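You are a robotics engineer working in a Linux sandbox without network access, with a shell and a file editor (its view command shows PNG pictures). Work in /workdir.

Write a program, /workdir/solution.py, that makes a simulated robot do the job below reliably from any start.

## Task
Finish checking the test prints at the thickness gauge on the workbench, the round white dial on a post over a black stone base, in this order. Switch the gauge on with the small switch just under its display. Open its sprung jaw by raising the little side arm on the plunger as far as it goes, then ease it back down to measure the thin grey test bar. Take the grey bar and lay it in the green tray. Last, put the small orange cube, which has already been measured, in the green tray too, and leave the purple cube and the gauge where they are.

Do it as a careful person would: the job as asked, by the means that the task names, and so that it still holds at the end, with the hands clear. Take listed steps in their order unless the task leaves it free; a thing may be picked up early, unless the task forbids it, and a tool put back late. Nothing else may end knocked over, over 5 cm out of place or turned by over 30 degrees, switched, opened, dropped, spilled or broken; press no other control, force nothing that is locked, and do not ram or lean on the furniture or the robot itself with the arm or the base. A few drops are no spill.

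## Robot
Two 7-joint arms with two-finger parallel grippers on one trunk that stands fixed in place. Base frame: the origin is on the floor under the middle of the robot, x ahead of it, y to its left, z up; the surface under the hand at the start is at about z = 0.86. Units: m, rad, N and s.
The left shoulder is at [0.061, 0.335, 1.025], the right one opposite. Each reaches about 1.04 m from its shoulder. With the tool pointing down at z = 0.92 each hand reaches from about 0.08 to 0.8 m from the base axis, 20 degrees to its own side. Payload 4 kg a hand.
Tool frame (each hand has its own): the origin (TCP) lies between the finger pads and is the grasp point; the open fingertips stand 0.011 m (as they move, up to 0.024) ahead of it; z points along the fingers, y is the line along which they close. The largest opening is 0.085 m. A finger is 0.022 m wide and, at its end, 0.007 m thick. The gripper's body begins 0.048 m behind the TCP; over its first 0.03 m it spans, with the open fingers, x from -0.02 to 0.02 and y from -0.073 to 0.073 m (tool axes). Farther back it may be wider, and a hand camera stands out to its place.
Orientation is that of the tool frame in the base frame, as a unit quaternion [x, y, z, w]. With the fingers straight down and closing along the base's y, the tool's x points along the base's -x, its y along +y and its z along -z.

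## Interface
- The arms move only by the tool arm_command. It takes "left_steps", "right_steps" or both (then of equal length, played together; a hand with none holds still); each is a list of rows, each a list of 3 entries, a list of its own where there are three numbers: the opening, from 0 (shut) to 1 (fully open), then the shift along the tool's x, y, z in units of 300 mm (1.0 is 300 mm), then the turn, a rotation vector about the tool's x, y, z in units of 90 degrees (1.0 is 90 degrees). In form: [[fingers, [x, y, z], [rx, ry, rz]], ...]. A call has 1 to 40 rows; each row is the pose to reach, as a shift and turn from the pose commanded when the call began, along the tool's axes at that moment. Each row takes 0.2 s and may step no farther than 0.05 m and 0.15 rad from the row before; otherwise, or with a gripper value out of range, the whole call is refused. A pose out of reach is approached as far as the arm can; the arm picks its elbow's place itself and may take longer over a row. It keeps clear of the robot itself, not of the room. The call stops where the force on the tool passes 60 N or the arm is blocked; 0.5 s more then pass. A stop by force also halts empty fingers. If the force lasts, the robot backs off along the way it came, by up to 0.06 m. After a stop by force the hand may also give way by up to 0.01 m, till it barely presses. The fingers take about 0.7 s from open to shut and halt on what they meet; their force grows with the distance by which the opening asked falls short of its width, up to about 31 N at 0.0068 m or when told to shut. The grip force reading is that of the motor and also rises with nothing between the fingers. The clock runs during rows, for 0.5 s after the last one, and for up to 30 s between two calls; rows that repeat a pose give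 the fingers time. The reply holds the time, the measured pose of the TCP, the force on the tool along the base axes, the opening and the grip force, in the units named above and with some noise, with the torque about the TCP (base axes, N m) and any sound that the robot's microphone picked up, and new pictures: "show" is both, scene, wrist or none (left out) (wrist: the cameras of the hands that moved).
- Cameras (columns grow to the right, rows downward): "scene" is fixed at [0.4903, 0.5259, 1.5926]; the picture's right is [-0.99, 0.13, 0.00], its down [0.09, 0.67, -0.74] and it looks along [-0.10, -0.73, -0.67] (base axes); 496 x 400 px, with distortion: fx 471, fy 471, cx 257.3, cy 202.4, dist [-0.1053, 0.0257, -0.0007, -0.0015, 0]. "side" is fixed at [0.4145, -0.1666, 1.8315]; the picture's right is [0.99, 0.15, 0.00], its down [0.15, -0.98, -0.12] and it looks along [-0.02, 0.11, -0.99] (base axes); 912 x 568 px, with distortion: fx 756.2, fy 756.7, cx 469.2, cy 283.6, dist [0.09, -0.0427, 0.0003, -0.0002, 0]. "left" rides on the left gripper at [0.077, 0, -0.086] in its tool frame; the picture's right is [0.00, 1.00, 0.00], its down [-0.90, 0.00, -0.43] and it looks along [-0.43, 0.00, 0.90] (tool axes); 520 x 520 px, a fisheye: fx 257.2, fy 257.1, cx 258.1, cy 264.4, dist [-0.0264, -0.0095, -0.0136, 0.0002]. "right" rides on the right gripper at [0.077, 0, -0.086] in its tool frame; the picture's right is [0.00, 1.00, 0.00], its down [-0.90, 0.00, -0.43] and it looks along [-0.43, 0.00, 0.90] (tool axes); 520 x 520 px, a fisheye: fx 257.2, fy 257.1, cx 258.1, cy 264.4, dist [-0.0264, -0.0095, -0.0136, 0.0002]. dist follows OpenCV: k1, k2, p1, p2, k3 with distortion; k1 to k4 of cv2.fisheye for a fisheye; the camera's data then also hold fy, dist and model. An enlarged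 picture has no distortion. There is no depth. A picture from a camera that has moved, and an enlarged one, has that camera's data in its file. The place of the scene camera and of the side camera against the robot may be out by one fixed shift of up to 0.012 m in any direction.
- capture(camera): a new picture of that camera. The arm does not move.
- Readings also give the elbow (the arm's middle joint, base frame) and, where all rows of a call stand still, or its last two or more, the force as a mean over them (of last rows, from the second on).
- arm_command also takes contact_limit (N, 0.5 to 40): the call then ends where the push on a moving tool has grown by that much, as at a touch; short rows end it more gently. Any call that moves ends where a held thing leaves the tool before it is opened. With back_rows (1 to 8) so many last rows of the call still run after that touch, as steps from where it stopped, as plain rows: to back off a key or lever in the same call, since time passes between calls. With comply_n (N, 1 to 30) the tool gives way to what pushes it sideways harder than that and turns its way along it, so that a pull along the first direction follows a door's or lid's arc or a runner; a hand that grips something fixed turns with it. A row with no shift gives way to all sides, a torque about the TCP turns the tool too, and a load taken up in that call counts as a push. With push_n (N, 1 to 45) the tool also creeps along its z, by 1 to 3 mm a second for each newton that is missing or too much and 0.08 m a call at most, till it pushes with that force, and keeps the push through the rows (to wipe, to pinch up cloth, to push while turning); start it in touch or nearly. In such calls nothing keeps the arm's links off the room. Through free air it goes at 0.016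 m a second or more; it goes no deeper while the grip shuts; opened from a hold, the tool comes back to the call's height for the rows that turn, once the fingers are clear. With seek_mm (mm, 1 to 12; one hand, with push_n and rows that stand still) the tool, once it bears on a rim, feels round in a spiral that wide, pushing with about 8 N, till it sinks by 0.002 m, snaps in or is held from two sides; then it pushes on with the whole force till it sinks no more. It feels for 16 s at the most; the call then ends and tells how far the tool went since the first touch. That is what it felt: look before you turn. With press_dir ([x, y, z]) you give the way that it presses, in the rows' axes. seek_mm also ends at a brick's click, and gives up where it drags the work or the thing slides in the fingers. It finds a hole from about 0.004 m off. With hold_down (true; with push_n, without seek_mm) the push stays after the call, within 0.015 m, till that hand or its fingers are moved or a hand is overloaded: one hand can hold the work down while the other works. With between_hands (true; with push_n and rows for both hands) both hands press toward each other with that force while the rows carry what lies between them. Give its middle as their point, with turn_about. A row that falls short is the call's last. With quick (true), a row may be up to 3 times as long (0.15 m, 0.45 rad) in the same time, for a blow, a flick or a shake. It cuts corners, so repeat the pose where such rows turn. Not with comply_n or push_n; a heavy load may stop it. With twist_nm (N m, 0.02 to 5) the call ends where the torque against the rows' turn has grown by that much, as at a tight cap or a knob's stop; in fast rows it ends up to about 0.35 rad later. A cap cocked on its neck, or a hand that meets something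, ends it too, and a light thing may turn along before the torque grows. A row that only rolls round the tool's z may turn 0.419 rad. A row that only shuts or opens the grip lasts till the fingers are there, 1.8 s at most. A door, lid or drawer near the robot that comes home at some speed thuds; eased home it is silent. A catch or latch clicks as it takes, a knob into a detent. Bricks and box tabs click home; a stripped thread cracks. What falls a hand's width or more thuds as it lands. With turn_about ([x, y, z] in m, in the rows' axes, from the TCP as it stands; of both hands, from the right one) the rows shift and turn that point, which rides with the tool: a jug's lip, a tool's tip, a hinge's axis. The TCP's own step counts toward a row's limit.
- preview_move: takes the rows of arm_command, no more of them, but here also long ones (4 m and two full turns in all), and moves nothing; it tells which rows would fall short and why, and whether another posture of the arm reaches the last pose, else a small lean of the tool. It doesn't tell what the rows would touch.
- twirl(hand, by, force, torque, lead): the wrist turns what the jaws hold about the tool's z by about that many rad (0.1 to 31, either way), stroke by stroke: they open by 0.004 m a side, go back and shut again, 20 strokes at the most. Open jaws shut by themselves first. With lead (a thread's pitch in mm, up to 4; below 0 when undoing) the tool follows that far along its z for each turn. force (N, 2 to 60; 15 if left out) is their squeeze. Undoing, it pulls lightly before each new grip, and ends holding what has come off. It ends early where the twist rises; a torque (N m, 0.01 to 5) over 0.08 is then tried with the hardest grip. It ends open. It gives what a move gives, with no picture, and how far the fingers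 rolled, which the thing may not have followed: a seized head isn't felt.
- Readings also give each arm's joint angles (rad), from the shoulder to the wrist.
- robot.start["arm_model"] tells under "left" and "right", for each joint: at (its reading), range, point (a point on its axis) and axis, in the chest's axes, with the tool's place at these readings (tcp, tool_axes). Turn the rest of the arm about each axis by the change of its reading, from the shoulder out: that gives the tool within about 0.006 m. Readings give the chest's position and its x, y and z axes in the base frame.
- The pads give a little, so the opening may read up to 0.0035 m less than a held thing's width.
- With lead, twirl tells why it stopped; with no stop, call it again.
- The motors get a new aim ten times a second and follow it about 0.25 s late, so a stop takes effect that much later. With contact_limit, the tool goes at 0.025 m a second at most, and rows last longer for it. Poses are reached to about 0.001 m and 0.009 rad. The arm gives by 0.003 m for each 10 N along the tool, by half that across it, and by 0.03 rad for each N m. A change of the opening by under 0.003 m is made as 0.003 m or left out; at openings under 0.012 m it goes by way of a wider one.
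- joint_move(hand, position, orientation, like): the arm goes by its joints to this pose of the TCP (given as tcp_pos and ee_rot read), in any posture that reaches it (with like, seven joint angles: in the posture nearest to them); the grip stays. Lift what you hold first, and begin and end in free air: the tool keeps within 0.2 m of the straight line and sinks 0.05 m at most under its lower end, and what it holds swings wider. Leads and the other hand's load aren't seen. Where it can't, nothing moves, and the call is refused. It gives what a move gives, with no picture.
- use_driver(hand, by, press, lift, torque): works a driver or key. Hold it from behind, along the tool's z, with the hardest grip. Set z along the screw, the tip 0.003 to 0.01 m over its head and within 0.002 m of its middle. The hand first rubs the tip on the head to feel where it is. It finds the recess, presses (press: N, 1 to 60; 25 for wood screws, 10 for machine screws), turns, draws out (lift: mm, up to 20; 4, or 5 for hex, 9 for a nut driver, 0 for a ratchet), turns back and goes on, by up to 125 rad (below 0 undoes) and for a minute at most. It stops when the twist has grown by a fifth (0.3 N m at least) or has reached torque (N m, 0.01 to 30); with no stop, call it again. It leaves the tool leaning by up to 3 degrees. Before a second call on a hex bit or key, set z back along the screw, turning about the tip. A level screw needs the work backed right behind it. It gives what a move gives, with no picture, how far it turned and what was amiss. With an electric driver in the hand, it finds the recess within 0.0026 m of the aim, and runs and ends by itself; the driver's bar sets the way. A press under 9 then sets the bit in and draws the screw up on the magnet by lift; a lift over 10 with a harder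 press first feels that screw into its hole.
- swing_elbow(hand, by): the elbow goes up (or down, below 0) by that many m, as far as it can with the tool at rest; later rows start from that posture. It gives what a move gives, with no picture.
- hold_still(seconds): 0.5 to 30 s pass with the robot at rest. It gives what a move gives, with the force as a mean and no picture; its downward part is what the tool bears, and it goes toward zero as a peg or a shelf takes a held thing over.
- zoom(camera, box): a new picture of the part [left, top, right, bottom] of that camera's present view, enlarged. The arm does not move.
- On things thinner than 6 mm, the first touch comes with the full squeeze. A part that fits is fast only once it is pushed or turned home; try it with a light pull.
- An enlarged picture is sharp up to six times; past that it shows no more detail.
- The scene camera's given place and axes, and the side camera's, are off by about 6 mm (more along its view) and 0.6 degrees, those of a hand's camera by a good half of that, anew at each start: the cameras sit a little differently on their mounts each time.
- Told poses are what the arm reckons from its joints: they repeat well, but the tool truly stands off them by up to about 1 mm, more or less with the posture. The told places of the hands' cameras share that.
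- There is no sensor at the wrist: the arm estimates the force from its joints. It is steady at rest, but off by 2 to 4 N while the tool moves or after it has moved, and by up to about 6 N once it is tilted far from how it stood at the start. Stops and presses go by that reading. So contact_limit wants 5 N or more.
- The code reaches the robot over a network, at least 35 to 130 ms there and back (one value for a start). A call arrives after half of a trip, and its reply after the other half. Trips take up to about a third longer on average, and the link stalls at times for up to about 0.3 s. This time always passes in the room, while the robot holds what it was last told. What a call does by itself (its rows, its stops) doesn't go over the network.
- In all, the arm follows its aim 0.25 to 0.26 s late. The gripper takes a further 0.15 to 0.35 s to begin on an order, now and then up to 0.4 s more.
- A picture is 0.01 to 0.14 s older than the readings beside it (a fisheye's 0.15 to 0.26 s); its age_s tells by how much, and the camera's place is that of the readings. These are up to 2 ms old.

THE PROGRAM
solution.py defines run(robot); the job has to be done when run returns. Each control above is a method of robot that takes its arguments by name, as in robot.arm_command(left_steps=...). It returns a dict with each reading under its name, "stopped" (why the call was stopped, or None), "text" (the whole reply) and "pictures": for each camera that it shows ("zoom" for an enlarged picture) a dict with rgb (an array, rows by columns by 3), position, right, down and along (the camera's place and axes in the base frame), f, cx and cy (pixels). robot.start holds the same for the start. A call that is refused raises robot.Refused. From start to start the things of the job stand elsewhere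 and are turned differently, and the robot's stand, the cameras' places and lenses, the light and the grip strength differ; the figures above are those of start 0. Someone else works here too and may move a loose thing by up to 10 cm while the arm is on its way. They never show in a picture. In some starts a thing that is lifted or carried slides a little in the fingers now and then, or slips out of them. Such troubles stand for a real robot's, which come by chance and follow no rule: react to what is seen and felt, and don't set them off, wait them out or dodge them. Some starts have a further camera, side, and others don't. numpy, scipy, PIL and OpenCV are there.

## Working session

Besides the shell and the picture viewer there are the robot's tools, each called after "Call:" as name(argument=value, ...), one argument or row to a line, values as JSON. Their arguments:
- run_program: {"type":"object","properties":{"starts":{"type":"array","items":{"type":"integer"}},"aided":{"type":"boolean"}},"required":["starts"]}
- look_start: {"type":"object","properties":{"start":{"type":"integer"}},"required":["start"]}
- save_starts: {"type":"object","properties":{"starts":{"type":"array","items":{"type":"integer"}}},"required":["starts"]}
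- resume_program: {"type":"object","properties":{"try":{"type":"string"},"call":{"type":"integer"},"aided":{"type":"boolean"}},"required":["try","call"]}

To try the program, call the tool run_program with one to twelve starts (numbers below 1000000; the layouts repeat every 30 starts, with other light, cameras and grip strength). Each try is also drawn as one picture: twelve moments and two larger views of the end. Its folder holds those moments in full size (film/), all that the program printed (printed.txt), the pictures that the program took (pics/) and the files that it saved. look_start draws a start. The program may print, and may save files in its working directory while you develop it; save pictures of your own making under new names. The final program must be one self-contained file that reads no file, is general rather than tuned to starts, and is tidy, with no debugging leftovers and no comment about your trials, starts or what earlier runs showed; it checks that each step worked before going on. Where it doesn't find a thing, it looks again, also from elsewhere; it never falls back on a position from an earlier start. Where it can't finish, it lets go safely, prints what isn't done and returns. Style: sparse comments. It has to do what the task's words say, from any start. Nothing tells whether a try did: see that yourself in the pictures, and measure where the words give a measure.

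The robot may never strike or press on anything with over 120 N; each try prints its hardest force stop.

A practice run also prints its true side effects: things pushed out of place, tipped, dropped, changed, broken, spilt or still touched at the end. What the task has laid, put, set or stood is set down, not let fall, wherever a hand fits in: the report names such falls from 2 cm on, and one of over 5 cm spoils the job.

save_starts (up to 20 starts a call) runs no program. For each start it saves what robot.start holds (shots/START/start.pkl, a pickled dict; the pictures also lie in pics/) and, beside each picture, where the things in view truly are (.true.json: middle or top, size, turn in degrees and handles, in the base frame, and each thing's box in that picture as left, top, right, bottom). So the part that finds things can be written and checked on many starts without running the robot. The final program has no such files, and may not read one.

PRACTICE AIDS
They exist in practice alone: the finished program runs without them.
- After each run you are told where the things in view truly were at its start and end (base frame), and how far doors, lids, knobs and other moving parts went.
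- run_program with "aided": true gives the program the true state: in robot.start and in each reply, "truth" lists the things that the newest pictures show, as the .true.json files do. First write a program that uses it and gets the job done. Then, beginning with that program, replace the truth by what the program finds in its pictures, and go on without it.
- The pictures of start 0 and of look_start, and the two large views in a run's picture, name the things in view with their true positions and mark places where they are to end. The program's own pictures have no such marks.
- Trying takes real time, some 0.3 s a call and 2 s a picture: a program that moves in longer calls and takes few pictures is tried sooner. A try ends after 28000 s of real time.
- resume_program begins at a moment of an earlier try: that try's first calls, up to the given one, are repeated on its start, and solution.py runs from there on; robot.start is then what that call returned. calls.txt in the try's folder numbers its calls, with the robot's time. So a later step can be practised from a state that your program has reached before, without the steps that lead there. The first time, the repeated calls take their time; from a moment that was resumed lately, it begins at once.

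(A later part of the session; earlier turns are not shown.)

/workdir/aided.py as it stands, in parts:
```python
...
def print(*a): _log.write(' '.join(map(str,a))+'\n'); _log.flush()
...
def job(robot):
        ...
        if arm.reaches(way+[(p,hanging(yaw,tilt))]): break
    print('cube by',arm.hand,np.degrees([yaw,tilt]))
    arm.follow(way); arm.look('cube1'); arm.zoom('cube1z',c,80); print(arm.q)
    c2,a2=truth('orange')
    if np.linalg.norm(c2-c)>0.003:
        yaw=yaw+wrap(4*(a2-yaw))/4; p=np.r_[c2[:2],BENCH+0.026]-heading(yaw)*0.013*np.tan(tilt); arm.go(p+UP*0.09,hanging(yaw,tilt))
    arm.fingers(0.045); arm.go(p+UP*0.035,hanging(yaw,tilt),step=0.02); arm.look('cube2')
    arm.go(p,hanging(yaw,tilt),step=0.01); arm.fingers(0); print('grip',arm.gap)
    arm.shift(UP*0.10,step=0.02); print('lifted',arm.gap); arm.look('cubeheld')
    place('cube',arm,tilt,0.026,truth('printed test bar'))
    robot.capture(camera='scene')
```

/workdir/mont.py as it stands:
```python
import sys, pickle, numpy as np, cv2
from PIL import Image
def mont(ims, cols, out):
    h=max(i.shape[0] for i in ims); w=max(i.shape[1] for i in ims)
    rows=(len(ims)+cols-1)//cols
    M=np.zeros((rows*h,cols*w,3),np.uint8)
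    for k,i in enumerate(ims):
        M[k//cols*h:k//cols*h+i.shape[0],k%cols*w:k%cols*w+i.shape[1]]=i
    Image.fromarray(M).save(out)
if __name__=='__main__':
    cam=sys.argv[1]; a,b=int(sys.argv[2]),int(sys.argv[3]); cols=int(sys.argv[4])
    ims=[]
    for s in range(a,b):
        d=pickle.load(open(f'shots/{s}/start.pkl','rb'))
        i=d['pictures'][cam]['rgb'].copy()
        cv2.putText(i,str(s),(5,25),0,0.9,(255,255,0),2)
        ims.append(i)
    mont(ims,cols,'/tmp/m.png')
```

Call:
run_program(
  starts=[2,3,5,7,9,15,17,24,25,28],
  aided=true,
)

```text
start 2: the program ran to its end; ended at 125 s after 92 calls; force stops 0; side effects: none; picture: runs/008_start2/film.png
truly, at the start (base frame, m): thickness gauge power switch middle [0.688, -0.07, 1.026], turned to -24.0 degrees (shut -24.0, open 24.0); thickness gauge lifter middle [0.715, -0.091, 0.96], slid to 0.0115 (shut 0.0, open 0.05); printed test bar middle [0.691, -0.075, 0.901], turned 180.0 degrees; done tray top [0.312, 0.064, 0.863], turned -80.0 degrees; test cube middle [0.591, 0.219, 0.872], turned -113.0 degrees; spool roller middle [0.516, -0.2, 0.869], turned -94.0 degrees; spool roller middle [0.519, -0.275, 0.869], turned -96.0 degrees; test cube middle [0.497, -0.07, 0.872], turned -90.0 degrees; drone battery middle [0.493, 0.195, 0.873], turned -88.0 degrees; drone battery middle [0.481, 0.26, 0.873], turned -82.0 degrees; drone battery middle [0.495, 0.13, 0.873], turned -90.0 degrees; spool roller middle [0.53, -0.35, 0.869], turned -85.0 degrees; arbor press ram middle [0.72, -0.3, 1.123], slid to -0.0 (shut 0.0, open 0.07); done tray middle [0.312, 0.064, 0.885], turned -80.0 degrees; finished sensor board middle [0.547, 0.4, 0.864], turned -85.0 degrees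; drone battery charger power switch middle [0.653, 0.102, 0.883], turned to -24.0 degrees (shut -24.0, open 24.0)
truly, at the end (base frame, m): thickness gauge power switch middle [0.689, -0.071, 1.036], turned to 24.0 degrees (shut -24.0, open 24.0); thickness gauge lifter middle [0.716, -0.092, 0.949], slid to -0.0 (shut 0.0, open 0.05); printed test bar middle [0.322, 0.097, 0.869], turned -110.0 degrees; done tray top [0.312, 0.064, 0.863], turned -80.0 degrees; test cube middle [0.307, 0.003, 0.875], turned -80.0 degrees; done tray middle [0.312, 0.064, 0.885], turned -80.0 degrees; test cube middle [0.497, -0.07, 0.872], turned -90.0 degrees; drone battery middle [0.495, 0.13, 0.873], turned -90.0 degrees; drone battery middle [0.493, 0.195, 0.873], turned -88.0 degrees; spool roller middle [0.516, -0.2, 0.869], turned -94.0 degrees; drone battery middle [0.481, 0.26, 0.873], turned -82.0 degrees; spool roller middle [0.519, -0.275, 0.869], turned -96.0 degrees; spool roller middle [0.53, -0.35, 0.869], turned -85.0 degrees; arbor press ram middle [0.72, -0.3, 1.123], slid to -0.0 (shut 0.0, open 0.07); drone battery charger power switch middle [0.653, 0.102, 0.883], turned to -24.0 degrees (shut -24.0, open 24.0); arbor press lever middle [0.769, -0.375, 1.259], turned to -0.0 degrees (shut 0.0, open 95.0)
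truly, parts that move: thickness gauge power switch turns from -24 (shut) to 24 (open) degrees: -24 at the start, -24 to 24 on the way, 24 at the end; thickness gauge lifter slides from 0 (shut) to 50 (open) mm: 11.5 at the start, -0 to 50 on the way, -0 at the end; arbor press ram slides from 0 (shut) to 70 (open) mm: -0 at the start, -0 to -0 on the way, -0 at the end; drone battery charger power switch turns from -24 (shut) to 24 (open) degrees: -24 at the start, -24 to -24 on the way, -24 at the end; board test jig lever turns from 0 (shut) to 95 (open) degrees: -0 at the start, -0 to -0 on the way, -0 at the end; arbor press lever turns from 0 (shut) to 95 (open) degrees: -0 at the start, -0 to -0 on the way, -0 at the end; board test jig pin plate slides from 0 (shut) to 70 (open) mm: -0 at the start, -0 to -0 on the way, -0 at the end

start 3: the program ran to its end; ended at 121 s after 89 calls; force stops 0; side effects: none; picture: runs/008_start3/film.png
truly, at the start (base frame, m): thickness gauge power switch middle [0.688, -0.07, 1.026], turned to -24.0 degrees (shut -24.0, open 24.0); thickness gauge lifter middle [0.715, -0.091, 0.96], slid to 0.0115 (shut 0.0, open 0.05); printed test bar middle [0.691, -0.075, 0.901], turned 180.0 degrees; done tray top [0.327, 0.19, 0.863], turned 11.0 degrees; test cube middle [0.523, 0.07, 0.872], turned 20.0 degrees; spool roller middle [0.516, -0.2, 0.869], turned -94.0 degrees; spool roller middle [0.519, -0.275, 0.869], turned -96.0 degrees; done tray middle [0.327, 0.19, 0.885], turned 11.0 degrees; spool roller middle [0.53, -0.35, 0.869], turned -85.0 degrees; test cube middle [0.54, -0.032, 0.872], turned -90.0 degrees; arbor press ram middle [0.72, -0.3, 1.123], slid to -0.0 (shut 0.0, open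 0.07); drone battery middle [0.538, 0.168, 0.873], turned -90.0 degrees; drone battery middle [0.536, 0.233, 0.873], turned -88.0 degrees; drone battery middle [0.524, 0.298, 0.873], turned -82.0 degrees; thickness gauge middle [0.74, -0.07, 0.98], turned -90.0 degrees; drone battery charger power switch middle [0.653, 0.102, 0.883], turned to -24.0 degrees (shut -24.0, open 24.0)
truly, at the end (base frame, m): thickness gauge power switch middle [0.688, -0.07, 1.036], turned to 24.0 degrees (shut -24.0, open 24.0); thickness gauge lifter middle [0.715, -0.091, 0.949], slid to -0.0 (shut 0.0, open 0.05); printed test bar middle [0.324, 0.204, 0.869], turned -139.0 degrees; done tray top [0.327, 0.19, 0.863], turned 11.0 degrees; test cube middle [0.377, 0.169, 0.875], turned 116.0 degrees; done tray middle [0.327, 0.19, 0.885], turned 11.0 degrees; drone battery middle [0.538, 0.168, 0.873], turned -90.0 degrees; drone battery middle [0.536, 0.233, 0.873], turned -88.0 degrees; drone battery middle [0.524, 0.298, 0.873], turned -82.0 degrees; test cube middle [0.54, -0.032, 0.872], turned -90.0 degrees; drone battery charger power switch middle [0.653, 0.102, 0.883], turned to -24.0 degrees (shut -24.0, open 24.0); finished sensor board middle [0.547, 0.4, 0.864], turned -85.0 degrees; spool roller middle [0.519, -0.275, 0.869], turned -96.0 degrees; spool roller middle [0.53, -0.35, 0.869], turned -85.0 degrees; spool roller middle [0.516, -0.2, 0.869], turned -94.0 degrees; arbor press ram middle [0.72, -0.3, 1.123], slid to -0.0 (shut 0.0, open 0.07)
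truly, parts that move: thickness gauge power switch turns from -24 (shut) to 24 (open) degrees: -24 at the start, -24 to 24 on the way, 24 at the end; thickness gauge lifter slides from 0 (shut) to 50 (open) mm: 11.5 at the start, -0 to 50 on the way, -0 at the end; arbor press ram slides from 0 (shut) to 70 (open) mm: -0 at the start, -0 to -0 on the way, -0 at the end; drone battery charger power switch turns from -24 (shut) to 24 (open) degrees: -24 at the start, -24 to -24 on the way, -24 at the end; board test jig lever turns from 0 (shut) to 95 (open) degrees: -0 at the start, -0 to -0 on the way, -0 at the end; arbor press lever turns from 0 (shut) to 95 (open) degrees: -0 at the start, -0 to -0 on the way, -0 at the end; board test jig pin plate slides from 0 (shut) to 70 (open) mm: -0 at the start, -0 to -0 on the way, -0 at the end

start 5: the program ran to its end; ended at 120 s after 88 calls; force stops 0; side effects: none; picture: runs/008_start5/film.png
truly, at the start (base frame, m): thickness gauge power switch middle [0.688, -0.12, 1.026], turned to -24.0 degrees (shut -24.0, open 24.0); thickness gauge lifter middle [0.715, -0.141, 0.96], slid to 0.0115 (shut 0.0, open 0.05); printed test bar middle [0.691, -0.125, 0.901], turned 180.0 degrees; done tray top [0.336, -0.072, 0.863], turned -16.0 degrees; test cube middle [0.591, -0.059, 0.872], turned -75.0 degrees; done tray middle [0.336, -0.072, 0.885], turned -16.0 degrees; drone battery middle [0.538, 0.117, 0.873], turned -90.0 degrees; drone battery middle [0.536, 0.182, 0.873], turned -88.0 degrees; test cube middle [0.54, -0.083, 0.872], turned -90.0 degrees; drone battery middle [0.524, 0.247, 0.873], turned -82.0 degrees; drone battery charger power switch middle [0.653, 0.052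, 0.883], turned to -24.0 degrees (shut -24.0, open 24.0); spool roller middle [0.516, -0.25, 0.869], turned -94.0 degrees; spool roller middle [0.52, -0.325, 0.869], turned -96.0 degrees
truly, at the end (base frame, m): thickness gauge power switch middle [0.688, -0.12, 1.036], turned to 24.0 degrees (shut -24.0, open 24.0); thickness gauge lifter middle [0.715, -0.141, 0.949], slid to -0.0 (shut 0.0, open 0.05); printed test bar middle [0.34, -0.057, 0.869], turned 179.0 degrees; done tray top [0.336, -0.072, 0.863], turned -17.0 degrees; test cube middle [0.356, -0.109, 0.875], turned -2.0 degrees; done tray middle [0.336, -0.072, 0.885], turned -17.0 degrees; test cube middle [0.54, -0.083, 0.872], turned -90.0 degrees; spool roller middle [0.516, -0.25, 0.869], turned -94.0 degrees; spool roller middle [0.52, -0.325, 0.869], turned -96.0 degrees; drone battery middle [0.538, 0.117, 0.873], turned -90.0 degrees; spool roller middle [0.53, -0.4, 0.869], turned -85.0 degrees; drone battery charger power switch middle [0.653, 0.052, 0.883], turned to -24.0 degrees (shut -24.0, open 24.0); drone battery middle [0.536, 0.182, 0.873], turned -88.0 degrees; arbor press ram middle [0.72, -0.35, 1.123], slid to -0.0 (shut 0.0, open 0.07); thickness gauge middle [0.74, -0.12, 0.98], turned -90.0 degrees; drone battery middle [0.524, 0.247, 0.873], turned -82.0 degrees
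truly, parts that move: thickness gauge power switch turns from -24 (shut) to 24 (open) degrees: -24 at the start, -24 to 24 on the way, 24 at the end; thickness gauge lifter slides from 0 (shut) to 50 (open) mm: 11.5 at the start, -0 to 50 on the way, -0 at the end; drone battery charger power switch turns from -24 (shut) to 24 (open) degrees: -24 at the start, -24 to -24 on the way, -24 at the end; board test jig lever turns from 0 (shut) to 95 (open) degrees: -0 at the start, -0 to -0 on the way, -0 at the end; board test jig pin plate slides from 0 (shut) to 70 (open) mm: -0 at the start, -0 to -0 on the way, -0 at the end; arbor press ram slides from 0 (shut) to 70 (open) mm: -0 at the start, -0 to -0 on the way, -0 at the end; arbor press lever turns from 0 (shut) to 95 (open) degrees: -0 at the start, -0 to -0 on the way, -0 at the end; wire drawer slides from 0 (shut) to 340 (open) mm: 0 at the start, 0 to 0 on the way, 0 at the end

start 7: the program ran to its end; ended at 134 s after 91 calls; force stops 0; side effects: none; picture: runs/008_start7/film.png
truly, at the start (base frame, m): thickness gauge power switch middle [0.738, -0.07, 1.026], turned to -24.0 degrees (shut -24.0, open 24.0); thickness gauge lifter middle [0.765, -0.091, 0.96], slid to 0.0115 (shut 0.0, open 0.05); printed test bar middle [0.741, -0.075, 0.901], turned 180.0 degrees; done tray top [0.391, 0.2, 0.863], turned 111.0 degrees; test cube middle [0.598, 0.029, 0.872], turned 43.0 degrees; spool roller middle [0.566, -0.2, 0.869], turned -94.0 degrees; done tray middle [0.391, 0.2, 0.885], turned 111.0 degrees; spool roller middle [0.569, -0.275, 0.869], turned -96.0 degrees; spool roller middle [0.58, -0.35, 0.869], turned -85.0 degrees; arbor press ram middle [0.77,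 -0.3, 1.123], slid to -0.0 (shut 0.0, open 0.07); test cube middle [0.625, -0.07, 0.872], turned -90.0 degrees; drone battery middle [0.623, 0.13, 0.873], turned -90.0 degrees; drone battery middle [0.621, 0.195, 0.873], turned -88.0 degrees; drone battery middle [0.609, 0.26, 0.873], turned -82.0 degrees
truly, at the end (base frame, m): thickness gauge power switch middle [0.738, -0.07, 1.036], turned to 24.0 degrees (shut -24.0, open 24.0); thickness gauge lifter middle [0.765, -0.091, 0.949], slid to -0.0 (shut 0.0, open 0.05); printed test bar middle [0.394, 0.233, 0.869], turned -99.0 degrees; done tray top [0.391, 0.2, 0.863], turned 111.0 degrees; test cube middle [0.426, 0.149, 0.875], turned 111.0 degrees; done tray middle [0.391, 0.2, 0.885], turned 111.0 degrees; drone battery middle [0.623, 0.13, 0.873], turned -90.0 degrees; drone battery middle [0.621, 0.195, 0.873], turned -88.0 degrees; drone battery middle [0.609, 0.26, 0.873], turned -82.0 degrees; drone battery charger power switch middle [0.703, 0.102, 0.883], turned to -24.0 degrees (shut -24.0, open 24.0); test cube middle [0.625, -0.07, 0.872], turned -90.0 degrees; finished sensor board middle [0.597, 0.4, 0.864], turned -85.0 degrees; spool roller middle [0.569, -0.275, 0.869], turned -96.0 degrees; drone battery charger middle [0.79, 0.18, 0.889], turned -90.0 degrees; spool roller middle [0.58, -0.35, 0.869], turned -85.0 degrees; spool roller middle [0.566, -0.2, 0.869], turned -94.0 degrees
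truly, parts that move: thickness gauge power switch turns from -24 (shut) to 24 (open) degrees: -24 at the start, -24 to 24 on the way, 24 at the end; thickness gauge lifter slides from 0 (shut) to 50 (open) mm: 11.5 at the start, -0 to 50 on the way, -0 at the end; arbor press ram slides from 0 (shut) to 70 (open) mm: -0 at the start, -0 to -0 on the way, -0 at the end; arbor press lever turns from 0 (shut) to 95 (open) degrees: -0 at the start, -0 to -0 on the way, -0 at the end; drone battery charger power switch turns from -24 (shut) to 24 (open) degrees: -24 at the start, -24 to -24 on the way, -24 at the end

start 9: the program ran to its end; ended at 121 s after 83 calls; force stops 0; side effects: none; picture: runs/008_start9/film.png
truly, at the start (base frame, m): thickness gauge power switch middle [0.738, -0.02, 1.026], turned to -24.0 degrees (shut -24.0, open 24.0); thickness gauge lifter middle [0.765, -0.041, 0.96], slid to 0.0115 (shut 0.0, open 0.05); printed test bar middle [0.741, -0.025, 0.901], turned 180.0 degrees; done tray top [0.373, -0.027, 0.863], turned 134.0 degrees; test cube middle [0.644, -0.15, 0.872], turned -139.0 degrees; spool roller middle [0.569, -0.225, 0.869], turned -96.0 degrees; spool roller middle [0.566, -0.15, 0.869], turned -94.0 degrees; spool roller middle [0.58, -0.3, 0.869], turned -85.0 degrees; done tray middle [0.373, -0.027, 0.885], turned 134.0 degrees; arbor press ram middle [0.77, -0.25, 1.123], slid to -0.0 (shut 0.0, open 0.07); test cube middle [0.59, -0.052, 0.872], turned -90.0 degrees; drone battery middle [0.588, 0.148, 0.873], turned -90.0 degrees; drone battery middle [0.586, 0.213, 0.873], turned -88.0 degrees; drone battery middle [0.574, 0.278, 0.873], turned -82.0 degrees; arbor press lever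 middle [0.819, -0.325, 1.259], turned to -0.0 degrees (shut 0.0, open 95.0)
truly, at the end (base frame, m): thickness gauge power switch middle [0.738, -0.02, 1.036], turned to 24.0 degrees (shut -24.0, open 24.0); thickness gauge lifter middle [0.765, -0.041, 0.949], slid to -0.0 (shut 0.0, open 0.05); printed test bar middle [0.682, -0.025, 0.888], turned 180.0 degrees; done tray top [0.373, -0.027, 0.863], turned 134.0 degrees; test cube middle [0.414, -0.07, 0.875], turned -136.0 degrees; done tray middle [0.373, -0.027, 0.885], turned 134.0 degrees; spool roller middle [0.566, -0.15, 0.869], turned -94.0 degrees; test cube middle [0.59, -0.052, 0.872], turned -90.0 degrees; spool roller middle [0.569, -0.225, 0.869], turned -96.0 degrees; drone battery middle [0.588, 0.148, 0.873], turned -90.0 degrees; spool roller middle [0.58, -0.3, 0.869], turned -85.0 degrees; drone battery middle [0.586, 0.213, 0.873], turned -88.0 degrees; drone battery middle [0.574, 0.278, 0.873], turned -82.0 degrees; drone battery charger power switch middle [0.703, 0.152, 0.883], turned to -24.0 degrees (shut -24.0, open 24.0); thickness gauge middle [0.79, -0.02, 0.98], turned -90.0 degrees; arbor press ram middle [0.77, -0.25, 1.123], slid to -0.0 (shut 0.0, open 0.07)
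truly, parts that move: thickness gauge power switch turns from -24 (shut) to 24 (open) degrees: -24 at the start, -24 to 24 on the way, 24 at the end; thickness gauge lifter slides from 0 (shut) to 50 (open) mm: 11.5 at the start, -0 to 50 on the way, -0 at the end; arbor press ram slides from 0 (shut) to 70 (open) mm: -0 at the start, -0 to -0 on the way, -0 at the end; arbor press lever turns from 0 (shut) to 95 (open) degrees: -0 at the start, -0 to -0 on the way, -0 at the end; drone battery charger power switch turns from -24 (shut) to 24 (open) degrees: -24 at the start, -24 to -24 on the way, -24 at the end

start 15: the program ran to its end; ended at 125 s after 90 calls; force stops 0; side effects: none; picture: runs/008_start15/film.png
truly, at the start (base frame, m): thickness gauge power switch middle [0.738, -0.07, 1.026], turned to -24.0 degrees (shut -24.0, open 24.0); thickness gauge lifter middle [0.765, -0.091, 0.96], slid to 0.0115 (shut 0.0, open 0.05); printed test bar middle [0.741, -0.075, 0.901], turned 180.0 degrees; done tray top [0.492, 0.144, 0.863], turned 92.0 degrees; test cube middle [0.573, -0.113, 0.872], turned -162.0 degrees; done tray middle [0.492, 0.144, 0.885], turned 92.0 degrees; spool roller middle [0.566, -0.2, 0.869], turned -94.0 degrees; spool roller middle [0.569, -0.275, 0.869], turned -96.0 degrees; drone battery middle [0.657, 0.195, 0.873], turned -88.0 degrees; drone battery middle [0.645, 0.26, 0.873], turned -82.0 degrees; drone battery middle [0.659, 0.13, 0.873], turned -90.0 degrees; spool roller middle [0.58, -0.35, 0.869], turned -85.0 degrees; arbor press ram middle [0.77, -0.3, 1.123], slid to -0.0 (shut 0.0, open 0.07); test cube middle [0.661, -0.07, 0.872], turned -90.0 degrees; drone battery charger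 power switch middle [0.703, 0.102, 0.883], turned to -24.0 degrees (shut -24.0, open 24.0); finished sensor board middle [0.597, 0.4, 0.864], turned -85.0 degrees
truly, at the end (base frame, m): thickness gauge power switch middle [0.738, -0.07, 1.036], turned to 24.0 degrees (shut -24.0, open 24.0); thickness gauge lifter middle [0.765, -0.091, 0.949], slid to -0.0 (shut 0.0, open 0.05); printed test bar middle [0.507, 0.143, 0.869], turned -118.0 degrees; done tray top [0.492, 0.144, 0.863], turned 92.0 degrees; test cube middle [0.445, 0.187, 0.875], turned 92.0 degrees; done tray middle [0.492, 0.144, 0.885], turned 92.0 degrees; drone battery middle [0.657, 0.195, 0.873], turned -88.0 degrees; drone battery middle [0.645, 0.26, 0.873], turned -82.0 degrees; drone battery middle [0.659, 0.13, 0.873], turned -90.0 degrees; drone battery charger power switch middle [0.703, 0.102, 0.883], turned to -24.0 degrees (shut -24.0, open 24.0); finished sensor board middle [0.597, 0.4, 0.864], turned -85.0 degrees; finished sensor board middle [0.578, 0.485, 0.864], turned -79.0 degrees; test cube middle [0.661, -0.07, 0.872], turned -90.0 degrees; drone battery charger middle [0.79, 0.18, 0.889], turned -90.0 degrees; board test jig pin plate middle [0.771, 0.46, 1.029], slid to -0.0 (shut 0.0, open 0.07); finished sensor board middle [0.565, 0.57, 0.864], turned -79.0 degrees
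truly, parts that move: thickness gauge power switch turns from -24 (shut) to 24 (open) degrees: -24 at the start, -24 to 24 on the way, 24 at the end; thickness gauge lifter slides from 0 (shut) to 50 (open) mm: 11.5 at the start, -0 to 50 on the way, -0 at the end; arbor press ram slides from 0 (shut) to 70 (open) mm: -0 at the start, -0 to -0 on the way, -0 at the end; drone battery charger power switch turns from -24 (shut) to 24 (open) degrees: -24 at the start, -24 to -24 on the way, -24 at the end; arbor press lever turns from 0 (shut) to 95 (open) degrees: -0 at the start, -0 to -0 on the way, -0 at the end; board test jig pin plate slides from 0 (shut) to 70 (open) mm: -0 at the start, -0 to -0 on the way, -0 at the end

start 17: the program ran to its end; ended at 125 s after 80 calls; force stops 0; side effects: test cube is still touched; picture: runs/008_start17/film.png
truly, at the start (base frame, m): thickness gauge power switch middle [0.688, -0.02, 1.026], turned to -24.0 degrees (shut -24.0, open 24.0); thickness gauge lifter middle [0.715, -0.041, 0.96], slid to 0.0115 (shut 0.0, open 0.05); printed test bar middle [0.691, -0.025, 0.901], turned 180.0 degrees; done tray top [0.298, 0.345, 0.863], turned 19.0 degrees; test cube middle [0.498, 0.024, 0.872], turned 69.0 degrees; done tray middle [0.298, 0.345, 0.885], turned 19.0 degrees; spool roller middle [0.516, -0.15, 0.869], turned -94.0 degrees; drone battery middle [0.536, 0.275, 0.873], turned -88.0 degrees; drone battery middle [0.538, 0.21, 0.873], turned -90.0 degrees; drone battery middle [0.524, 0.34, 0.873], turned -82.0 degrees; spool roller middle [0.519, -0.225, 0.869], turned -96.0 degrees; test cube middle [0.54, 0.01, 0.872], turned -90.0 degrees; arbor press ram middle [0.72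, -0.25, 1.123], slid to -0.0 (shut 0.0, open 0.07); spool roller middle [0.53, -0.3, 0.869], turned -85.0 degrees; drone battery charger power switch middle [0.653, 0.152, 0.883], turned to -24.0 degrees (shut -24.0, open 24.0); finished sensor board middle [0.547, 0.45, 0.864], turned -85.0 degrees
truly, at the end (base frame, m): thickness gauge power switch middle [0.688, -0.02, 1.036], turned to 24.0 degrees (shut -24.0, open 24.0); thickness gauge lifter middle [0.715, -0.041, 0.949], slid to -0.0 (shut 0.0, open 0.05); printed test bar middle [0.266, 0.342, 0.869], turned -10.0 degrees; done tray top [0.298, 0.345, 0.863], turned 19.0 degrees; test cube middle [0.497, 0.024, 0.973], turned 69.0 degrees; test cube middle [0.54, 0.01, 0.872], turned -90.0 degrees; spool roller middle [0.516, -0.15, 0.869], turned -94.0 degrees; drone battery middle [0.538, 0.21, 0.873], turned -90.0 degrees; drone battery charger power switch middle [0.653, 0.152, 0.883], turned to -24.0 degrees (shut -24.0, open 24.0); thickness gauge middle [0.74, -0.02, 0.98], turned -90.0 degrees; spool roller middle [0.519, -0.225, 0.869], turned -96.0 degrees; drone battery middle [0.536, 0.275, 0.873], turned -88.0 degrees; done tray middle [0.298, 0.345, 0.885], turned 19.0 degrees; drone battery charger middle [0.74, 0.23, 0.889], turned -90.0 degrees; drone battery middle [0.524, 0.34, 0.873], turned -82.0 degrees; spool roller middle [0.53, -0.3, 0.869], turned -85.0 degrees
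truly, parts that move: thickness gauge power switch turns from -24 (shut) to 24 (open) degrees: -24 at the start, -24 to 24 on the way, 24 at the end; thickness gauge lifter slides from 0 (shut) to 50 (open) mm: 11.5 at the start, -0 to 50 on the way, -0 at the end; arbor press ram slides from 0 (shut) to 70 (open) mm: -0 at the start, -0 to -0 on the way, -0 at the end; drone battery charger power switch turns from -24 (shut) to 24 (open) degrees: -24 at the start, -24 to -24 on the way, -24 at the end; board test jig lever turns from 0 (shut) to 95 (open) degrees: -0 at the start, -0 to -0 on the way, -0 at the end; arbor press lever turns from 0 (shut) to 95 (open) degrees: -0 at the start, -0 to -0 on the way, -0 at the end

start 24: the program ran to its end; ended at 108 s after 73 calls; force stops 0; side effects: test cube is still touched; picture: runs/008_start24/film.png
truly, at the start (base frame, m): thickness gauge power switch middle [0.688, -0.07, 1.026], turned to -24.0 degrees (shut -24.0, open 24.0); thickness gauge lifter middle [0.715, -0.091, 0.96], slid to 0.0115 (shut 0.0, open 0.05); printed test bar middle [0.691, -0.075, 0.901], turned 180.0 degrees; done tray top [0.358, 0.33, 0.863], turned -116.0 degrees; test cube middle [0.568, -0.132, 0.872], turned -48.0 degrees; spool roller middle [0.516, -0.2, 0.869], turned -94.0 degrees; spool roller middle [0.52, -0.275, 0.869], turned -96.0 degrees; arbor press ram middle [0.72, -0.3, 1.123], slid to -0.0 (shut 0.0, open 0.07); spool roller middle [0.53, -0.35, 0.869], turned -85.0 degrees; test cube middle [0.604, -0.07, 0.872], turned -90.0 degrees; done tray middle [0.358, 0.33, 0.885], turned -116.0 degrees; wire drawer middle [0.368, -0.18, 0.739], slid to 0.0 (shut 0.0, open 0.34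); drone battery middle [0.602, 0.13, 0.873], turned -90.0 degrees; drone battery middle [0.6, 0.195, 0.873], turned -88.0 degrees; arbor press lever middle [0.769, -0.374, 1.259], turned to -0.0 degrees (shut 0.0, open 95.0); drone battery middle [0.588, 0.26, 0.873], turned -82.0 degrees
truly, at the end (base frame, m): thickness gauge power switch middle [0.688, -0.07, 1.036], turned to 24.0 degrees (shut -24.0, open 24.0); thickness gauge lifter middle [0.715, -0.091, 0.949], slid to -0.0 (shut 0.0, open 0.05); printed test bar middle [0.634, -0.076, 0.897], turned -180.0 degrees; done tray top [0.358, 0.33, 0.863], turned -116.0 degrees; test cube middle [0.568, -0.132, 0.973], turned -48.0 degrees; test cube middle [0.603, -0.07, 0.872], turned -90.0 degrees; spool roller middle [0.516, -0.2, 0.869], turned -94.0 degrees; spool roller middle [0.52, -0.275, 0.869], turned -96.0 degrees; thickness gauge middle [0.74, -0.07, 0.98], turned -90.0 degrees; spool roller middle [0.53, -0.35, 0.869], turned -85.0 degrees; arbor press ram middle [0.72, -0.3, 1.123], slid to -0.0 (shut 0.0, open 0.07); drone battery charger power switch middle [0.653, 0.102, 0.883], turned to -24.0 degrees (shut -24.0, open 24.0); drone battery middle [0.602, 0.13, 0.873], turned -90.0 degrees; done tray middle [0.358, 0.33, 0.885], turned -116.0 degrees; wire drawer middle [0.368, -0.18, 0.739], slid to 0.0 (shut 0.0, open 0.34); drone battery middle [0.6, 0.195, 0.873], turned -88.0 degrees
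truly, parts that move: thickness gauge power switch turns from -24 (shut) to 24 (open) degrees: -24 at the start, -24 to 24 on the way, 24 at the end; thickness gauge lifter slides from 0 (shut) to 50 (open) mm: 11.5 at the start, -0 to 50 on the way, -0 at the end; arbor press ram slides from 0 (shut) to 70 (open) mm: -0 at the start, -0 to -0 on the way, -0 at the end; wire drawer slides from 0 (shut) to 340 (open) mm: 0 at the start, 0 to 0 on the way, 0 at the end; arbor press lever turns from 0 (shut) to 95 (open) degrees: -0 at the start, -0 to -0 on the way, -0 at the end; board test jig lever turns from 0 (shut) to 95 (open) degrees: -0 at the start, -0 to -0 on the way, -0 at the end; drone battery charger power switch turns from -24 (shut) to 24 (open) degrees: -24 at the start, -24 to -24 on the way, -24 at the end; board test jig pin plate slides from 0 (shut) to 70 (open) mm: -0 at the start, -0 to -0 on the way, -0 at the end

start 25: the program ran to its end; ended at 116 s after 81 calls; force stops 0; side effects: none; picture: runs/008_start25/film.png
truly, at the start (base frame, m): thickness gauge power switch middle [0.688, -0.02, 1.026], turned to -24.0 degrees (shut -24.0, open 24.0); thickness gauge lifter middle [0.715, -0.041, 0.96], slid to 0.0115 (shut 0.0, open 0.05); printed test bar middle [0.691, -0.025, 0.901], turned 180.0 degrees; done tray top [0.301, 0.105, 0.863], turned 37.0 degrees; test cube middle [0.586, -0.17, 0.872], turned 50.0 degrees; done tray middle [0.301, 0.105, 0.885], turned 37.0 degrees; spool roller middle [0.516, -0.15, 0.869], turned -94.0 degrees; spool roller middle [0.519, -0.225, 0.869], turned -96.0 degrees; test cube middle [0.54, -0.096, 0.872], turned -90.0 degrees; drone battery middle [0.538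, 0.104, 0.873], turned -90.0 degrees; drone battery middle [0.536, 0.169, 0.873], turned -88.0 degrees; drone battery middle [0.524, 0.234, 0.873], turned -82.0 degrees; spool roller middle [0.53, -0.3, 0.869], turned -85.0 degrees; arbor press ram middle [0.72, -0.25, 1.123], slid to -0.0 (shut 0.0, open 0.07); drone battery charger power switch middle [0.653, 0.152, 0.883], turned to -24.0 degrees (shut -24.0, open 24.0)
truly, at the end (base frame, m): thickness gauge power switch middle [0.688, -0.02, 1.036], turned to 24.0 degrees (shut -24.0, open 24.0); thickness gauge lifter middle [0.715, -0.041, 0.949], slid to -0.0 (shut 0.0, open 0.05); printed test bar middle [0.322, 0.102, 0.869], turned -174.0 degrees; done tray top [0.301, 0.105, 0.863], turned 37.0 degrees; test cube middle [0.456, -0.084, 0.872], turned 35.0 degrees; test cube middle [0.54, -0.096, 0.872], turned -90.0 degrees; spool roller middle [0.516, -0.15, 0.869], turned -94.0 degrees; done tray middle [0.301, 0.105, 0.885], turned 37.0 degrees; drone battery middle [0.538, 0.104, 0.873], turned -90.0 degrees; spool roller middle [0.519, -0.225, 0.869], turned -96.0 degrees; drone battery middle [0.536, 0.169, 0.873], turned -88.0 degrees; spool roller middle [0.53, -0.3, 0.869], turned -85.0 degrees; drone battery middle [0.524, 0.234, 0.873], turned -82.0 degrees; drone battery charger power switch middle [0.653, 0.152, 0.883], turned to -24.0 degrees (shut -24.0, open 24.0); thickness gauge middle [0.74, -0.02, 0.98], turned -90.0 degrees; arbor press ram middle [0.72, -0.25, 1.123], slid to -0.0 (shut 0.0, open 0.07)
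truly, parts that move: thickness gauge power switch turns from -24 (shut) to 24 (open) degrees: -24 at the start, -24 to 24 on the way, 24 at the end; thickness gauge lifter slides from 0 (shut) to 50 (open) mm: 11.5 at the start, -0 to 50 on the way, -0 at the end; arbor press ram slides from 0 (shut) to 70 (open) mm: -0 at the start, -0 to -0 on the way, -0 at the end; drone battery charger power switch turns from -24 (shut) to 24 (open) degrees: -24 at the start, -24 to -24 on the way, -24 at the end; board test jig lever turns from 0 (shut) to 95 (open) degrees: -0 at the start, -0 to -0 on the way, -0 at the end; arbor press lever turns from 0 (shut) to 95 (open) degrees: -0 at the start, -0 to -0 on the way, -0 at the end; wire drawer slides from 0 (shut) to 340 (open) mm: 0 at the start, 0 to 0 on the way, 0 at the end; servos drawer slides from 0 (shut) to 340 (open) mm: 0 at the start, 0 to 0 on the way, 0 at the end

start 28: the program ran to its end; ended at 125 s after 89 calls; force stops 0; side effects: none; picture: runs/008_start28/film.png
truly, at the start (base frame, m): thickness gauge power switch middle [0.688, -0.12, 1.026], turned to -24.0 degrees (shut -24.0, open 24.0); thickness gauge lifter middle [0.715, -0.141, 0.96], slid to 0.0115 (shut 0.0, open 0.05); printed test bar middle [0.691, -0.125, 0.901], turned 180.0 degrees; done tray top [0.332, -0.121, 0.863], turned 177.0 degrees; test cube middle [0.556, -0.051, 0.872], turned -85.0 degrees; done tray middle [0.332, -0.121, 0.885], turned 177.0 degrees; spool roller middle [0.516, -0.25, 0.869], turned -94.0 degrees; spool roller middle [0.519, -0.325, 0.869], turned -96.0 degrees; drone battery middle [0.536, 0.097, 0.873], turned -88.0 degrees; drone battery middle [0.538, 0.032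, 0.873], turned -90.0 degrees; drone battery middle [0.524, 0.162, 0.873], turned -82.0 degrees; spool roller middle [0.53, -0.4, 0.869], turned -85.0 degrees; test cube middle [0.54, -0.168, 0.872], turned -90.0 degrees; arbor press ram middle [0.72, -0.35, 1.123], slid to -0.0 (shut 0.0, open 0.07); drone battery charger power switch middle [0.653, 0.052, 0.883], turned to -24.0 degrees (shut -24.0, open 24.0); wire drawer middle [0.368, -0.23, 0.739], slid to 0.0 (shut 0.0, open 0.34)
truly, at the end (base frame, m): thickness gauge power switch middle [0.688, -0.12, 1.036], turned to 24.0 degrees (shut -24.0, open 24.0); thickness gauge lifter middle [0.715, -0.141, 0.949], slid to -0.0 (shut 0.0, open 0.05); printed test bar middle [0.317, -0.12, 0.869], turned 177.0 degrees; done tray top [0.332, -0.121, 0.863], turned 177.0 degrees; test cube middle [0.375, -0.167, 0.875], turned -168.0 degrees; done tray middle [0.332, -0.121, 0.885], turned 177.0 degrees; test cube middle [0.54, -0.168, 0.872], turned -90.0 degrees; spool roller middle [0.516, -0.25, 0.869], turned -94.0 degrees; spool roller middle [0.519, -0.325, 0.869], turned -96.0 degrees; drone battery middle [0.538, 0.032, 0.873], turned -90.0 degrees; wire drawer middle [0.368, -0.23, 0.739], slid to 0.0 (shut 0.0, open 0.34); spool roller middle [0.53, -0.4, 0.869], turned -85.0 degrees; drone battery middle [0.536, 0.097, 0.873], turned -88.0 degrees; finished sensor board middle [0.547, 0.35, 0.864], turned -85.0 degrees; finished sensor board middle [0.528, 0.435, 0.864], turned -79.0 degrees; drone battery charger power switch middle [0.653, 0.052, 0.883], turned to -24.0 degrees (shut -24.0, open 24.0)
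truly, parts that move: thickness gauge power switch turns from -24 (shut) to 24 (open) degrees: -24 at the start, -24 to 24 on the way, 24 at the end; thickness gauge lifter slides from 0 (shut) to 50 (open) mm: 11.5 at the start, -0 to 50 on the way, -0 at the end; arbor press ram slides from 0 (shut) to 70 (open) mm: -0 at the start, -0 to -0 on the way, -0 at the end; drone battery charger power switch turns from -24 (shut) to 24 (open) degrees: -24 at the start, -24 to -24 on the way, -24 at the end; wire drawer slides from 0 (shut) to 340 (open) mm: 0 at the start, 0 to 0 on the way, 0 at the end; board test jig lever turns from 0 (shut) to 95 (open) degrees: -0 at the start, -0 to -0 on the way, -0 at the end; arbor press lever turns from 0 (shut) to 95 (open) degrees: -0 at the start, -0 to -0 on the way, -0 at the end; board test jig pin plate slides from 0 (shut) to 70 (open) mm: -0 at the start, -0 to -0 on the way, -0 at the end
```

```bash
cd /workdir; for s in 9 24 25; do echo == $s; grep -E "moved|stopped|preview|SHORT|NO PL|carried|heard" runs/008_start$s/log.txt | cut -c1-190 | head -14; done; echo; grep -h -E "^lift |^joints \[0.[5-9]" runs/008*/log.txt | cut -c1-80; grep -c thud runs/008*/log.txt; grep -h preview runs/008_start17/log.txt | cut -c1-200 | tail -3; grep -h "moved" runs/008*/log.txt | grep -v -E "orange|bar" | head; grep -h "moved" runs/008*/log.txt | grep -E "tilt ([2-9]|[0-9][0-9])" | cut -c1-150
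```

```text
== 9
   [12] arm_command None ['heard: click']
   [48] moved printed test bar [0.741, -0.025, 0.901] 180.0 -> [0.695, -0.025, 0.901] 180.0 tilt 0
   [49] moved printed test bar [0.695, -0.025, 0.901] 180.0 -> [0.682, -0.025, 0.888] 180.0 tilt 27
   [49] arm_command stopped in row 4 (left hand): the held thing left the tool; the commanded pose is now the measured one ['stopped in row 4 (left hand): the held thing left the tool; the c
carried True 0.0 344.0 [1.119, 0.255, 0.033, 1.979, 0.588, 0.637, 1.902]
     preview right hand would fall short: row 9, 10, 11, 12, 13, 14 (row 9: joint 6, 7 at its end (1 is at the shoulder); short by 0.008 m and 1.449 rad; another posture of the arm re
   [69] moved orange [0.644, -0.15, 0.873] -139.0 -> [0.644, -0.15, 0.974] -139.0 tilt 0
   [72] moved orange [0.644, -0.151, 0.974] -139.0 -> [0.414, -0.071, 0.974] -136.0 tilt 0
carried True 0.0248 314.0 [0.632, 0.363, 0.003, 1.606, -0.002, 1.176, 1.714]
   [75] moved orange [0.414, -0.071, 0.974] -136.0 -> [0.415, -0.07, 0.895] -136.0 tilt 0
   [76] moved orange [0.415, -0.07, 0.895] -136.0 -> [0.414, -0.071, 0.876] -136.0 tilt 0
== 24
   [12] arm_command None ['heard: click']
   [50] moved printed test bar [0.691, -0.075, 0.901] -179.0 -> [0.646, -0.075, 0.901] -179.0 tilt 0
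   [51] moved printed test bar [0.646, -0.075, 0.901] -179.0 -> [0.634, -0.076, 0.897] -180.0 tilt 8
   [51] arm_command stopped in row 4 (left hand): the held thing left the tool; the commanded pose is now the measured one ['stopped in row 4 (left hand): the held thing left the tool; the c
carried True 0.0 63.999999999999986 [0.911, 0.061, 0.374, 2.211, 0.56, 0.998, 1.15]
     preview right hand would fall short: row 9, 10, 11, 12, 13 (row 9: joint 6, 7 at its end (1 is at the shoulder); short by 0.006 m and 1.309 rad; another posture of the arm reache
   [71] moved orange [0.568, -0.132, 0.873] -48.0 -> [0.568, -0.132, 0.973] -48.0 tilt 0
NO PLACE
== 25
   [12] arm_command None ['heard: click']
   [21] arm_command None ['heard: thud']
   [47] moved printed test bar [0.691, -0.025, 0.901] 180.0 -> [0.645, -0.025, 0.901] 180.0 tilt 0
   [48] moved printed test bar [0.645, -0.025, 0.901] 180.0 -> [0.596, -0.025, 0.971] 180.0 tilt 0
   [51] moved printed test bar [0.596, -0.025, 0.972] 180.0 -> [0.321, 0.103, 0.972] -174.0 tilt 1
carried True 0.0241 366.99999999999994 [1.129, 0.003, -0.145, 2.168, 0.592, 0.963, 1.405]
   [54] moved printed test bar [0.322, 0.103, 0.972] -174.0 -> [0.322, 0.102, 0.889] -174.0 tilt 0
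   [55] moved printed test bar [0.322, 0.102, 0.889] -174.0 -> [0.322, 0.101, 0.869] -173.0 tilt 0
   [75] moved orange [0.587, -0.169, 0.873] 50.0 -> [0.587, -0.171, 0.972] 50.0 tilt 1
   [78] moved orange [0.587, -0.17, 0.972] 50.0 -> [0.456, -0.084, 0.872] 35.0 tilt 0
   [78] arm_command stopped in row 9 (right hand): the held thing left the tool; the commanded pose is now the measured one ['heard: thud', 'stopped in row 9 (right hand): the held thing lef
carried False 0.0 292.0 [0.738, 0.391, 0.096, 1.566, -0.04, 1.185, 1.522]

lift 1.4 -5.1 0.9866
lift -0.8 -8.2 0.9879
lift -0.8 -8.1 0.9863
lift 0.1 -9.2 0.9867
lift 1.0 -7.0 0.9881
lift -2.7 -9.3 0.9885
lift 1.8 -3.3 0.9887
lift 2.5 -5.8 0.9879
lift -1.1 -10.4 0.9883
lift 0.4 -8.6 0.9888
runs/008_start15/log.txt:1
runs/008_start17/log.txt:1
runs/008_start2/log.txt:1
runs/008_start24/log.txt:0
runs/008_start25/log.txt:2
runs/008_start28/log.txt:0
runs/008_start3/log.txt:1
runs/008_start5/log.txt:1
runs/008_start7/log.txt:0
runs/008_start9/log.txt:0
     preview right hand would fall short: row 4, 5 (row 4: the arm would meet the other arm; short by 0.09 m and 0.297 rad; another posture of the arm reaches the last pose)
   [51] moved printed test bar [0.646, -0.075, 0.901] -179.0 -> [0.634, -0.076, 0.897] -180.0 tilt 8
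   [49] moved printed test bar [0.695, -0.025, 0.901] 180.0 -> [0.682, -0.025, 0.888] 180.0 tilt 27
```

```bash
cd /workdir; cat > data.py <<'E'
import pickle,glob,numpy as np
def load(pat='runs/00[78]*'):
    for d in sorted(glob.glob(pat)):
        try: S=pickle.load(open(d+'/saved.pkl','rb'))
        except Exception: continue
        yield d.split('/')[-1],S
E
python3 - <<'E'
from data import *
np.set_printoptions(precision=1,suppress=True)
for n,S in load():
    o=n[4:]+' '
    o0=None
    for tag,pic,K,p,R,gap in S:
        if tag in('bargrip','barheld','overbar','setbar') and gap>0.01: o+=f" {R.T@(K['printed test bar']['centre']-p)*1000}"
        if tag in('cubeheld','overcube','setcube') and gap>0.01: o+=f" c{R.T@(K['orange']['centre']-p)*1000}"
        if 'orange' in K and o0 is None: o0=K['orange']['centre']
        if tag=='cube2': o+=f" | moved {np.linalg.norm(np.subtract(K['orange']['centre'],o0))*1000:.0f}"
    print(o)
from mont import mont
import cv2
S=dict(load())['008_start9']
ims=[]
for tag,pic,*_ in S:
    if tag in('survey','front','frontz','dispz','prelift','top','bar1','bar2','bar2z','barheld','lpark','cube1','cube1z','cube2','overcube'):
        i=cv2.resize(pic['rgb'],(400,400),interpolation=cv2.INTER_AREA); cv2.putText(i,tag,(3,16),0,0.6,(255,255,0),1); ims.append(i)
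mont(ims,5,'/tmp/m.png')
E
```

```text
start1  [-29.7  -0.6  40.3] | moved 0 c[ 0.3  0.2 14.9] c[-0.9 -0.1 14. ] c[-0.3  0.  13.9]
start22  [-29.9   0.   39.9] [-29.9  -0.2  39.7] [-30.9   0.3  39.4] [-30.9   0.3  39.4] | moved 0 c[-0.1  0.4 14.4] c[ 0.2  0.  14.5] c[ 0.1  0.2 14. ]
start15  [-28.8   0.1  40.8] [-28.1  -0.3  40.8] [-28.3   0.3  40.8] [-27.8  -0.5  40.6] | moved 0 c[-0.5  0.2 13.6] c[-1.6 -0.1 13.4] c[-0.8 -0.4 13.3]
start17  [-28.7  -0.6  40.6] [-28.3  -0.4  40. ] [-27.    0.   39.7] | moved 0 c[ 0.5 -0.2 13.9]
start2  [-29.8  -0.2  41.2] [-29.7   0.1  41.3] [-29.6  -0.2  41.3] [-30.1  -0.1  41.5] | moved 0 c[-0.2 -0.6 13.4] c[-1.  -0.1 14.3] c[-0.1  0.4 13.5]
start24  [-29.5   0.7  41. ] | moved 0 c[ 0.1  0.4 13.1]
start25  [-29.1  -0.4  40.4] [-28.8  -0.6  40.9] [-28.4   0.3  39.8] [-29.1  -0.   40.8] | moved 0 c[-0.2 -0.2 14.2]
start28  [-28.9   0.2  40.6] [-28.6  -0.1  40.1] [-29.1  -0.7  41. ] [-28.6  -0.2  41. ] | moved 0 c[ 0.2 -0.9 13.3] c[ 1.1  1.1 13.5] c[ 1.   0.9 13.8]
start3  [-30.   -0.2  40.4] [-29.1   0.1  40. ] [-29.2  -0.3  40. ] [-29.   -0.4  39.5] | moved 0 c[ 0.3  0.  14.5] c[ 0.1  0.  14.6] c[ 0.6 -0.4 14.2]
start5  [-29.1   0.   40.9] [-28.1  -0.4  41.1] [-28.7   0.1  40.7] [-29.2   0.   41. ] | moved 0 c[-0.2  0.3 13.2] c[-0.   0.3 13.8] c[-0.2  0.2 13.6]
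start7  [-29.7   0.1  40.6] [-28.7  -0.2  40.6] [-29.   -0.9  39.8] [-29.3   0.1  39.8] | moved 0 c[ 0.1  0.5 14.2] c[ 0.4 -0.4 13.9] c[ 0.4  0.4 13.8]
start9  [-29.   -0.4  40.7] | moved 0 c[-0.5 -0.5 12.8] c[-0.  -0.1 13.2] c[-0.3 -0.9 13.5]
```

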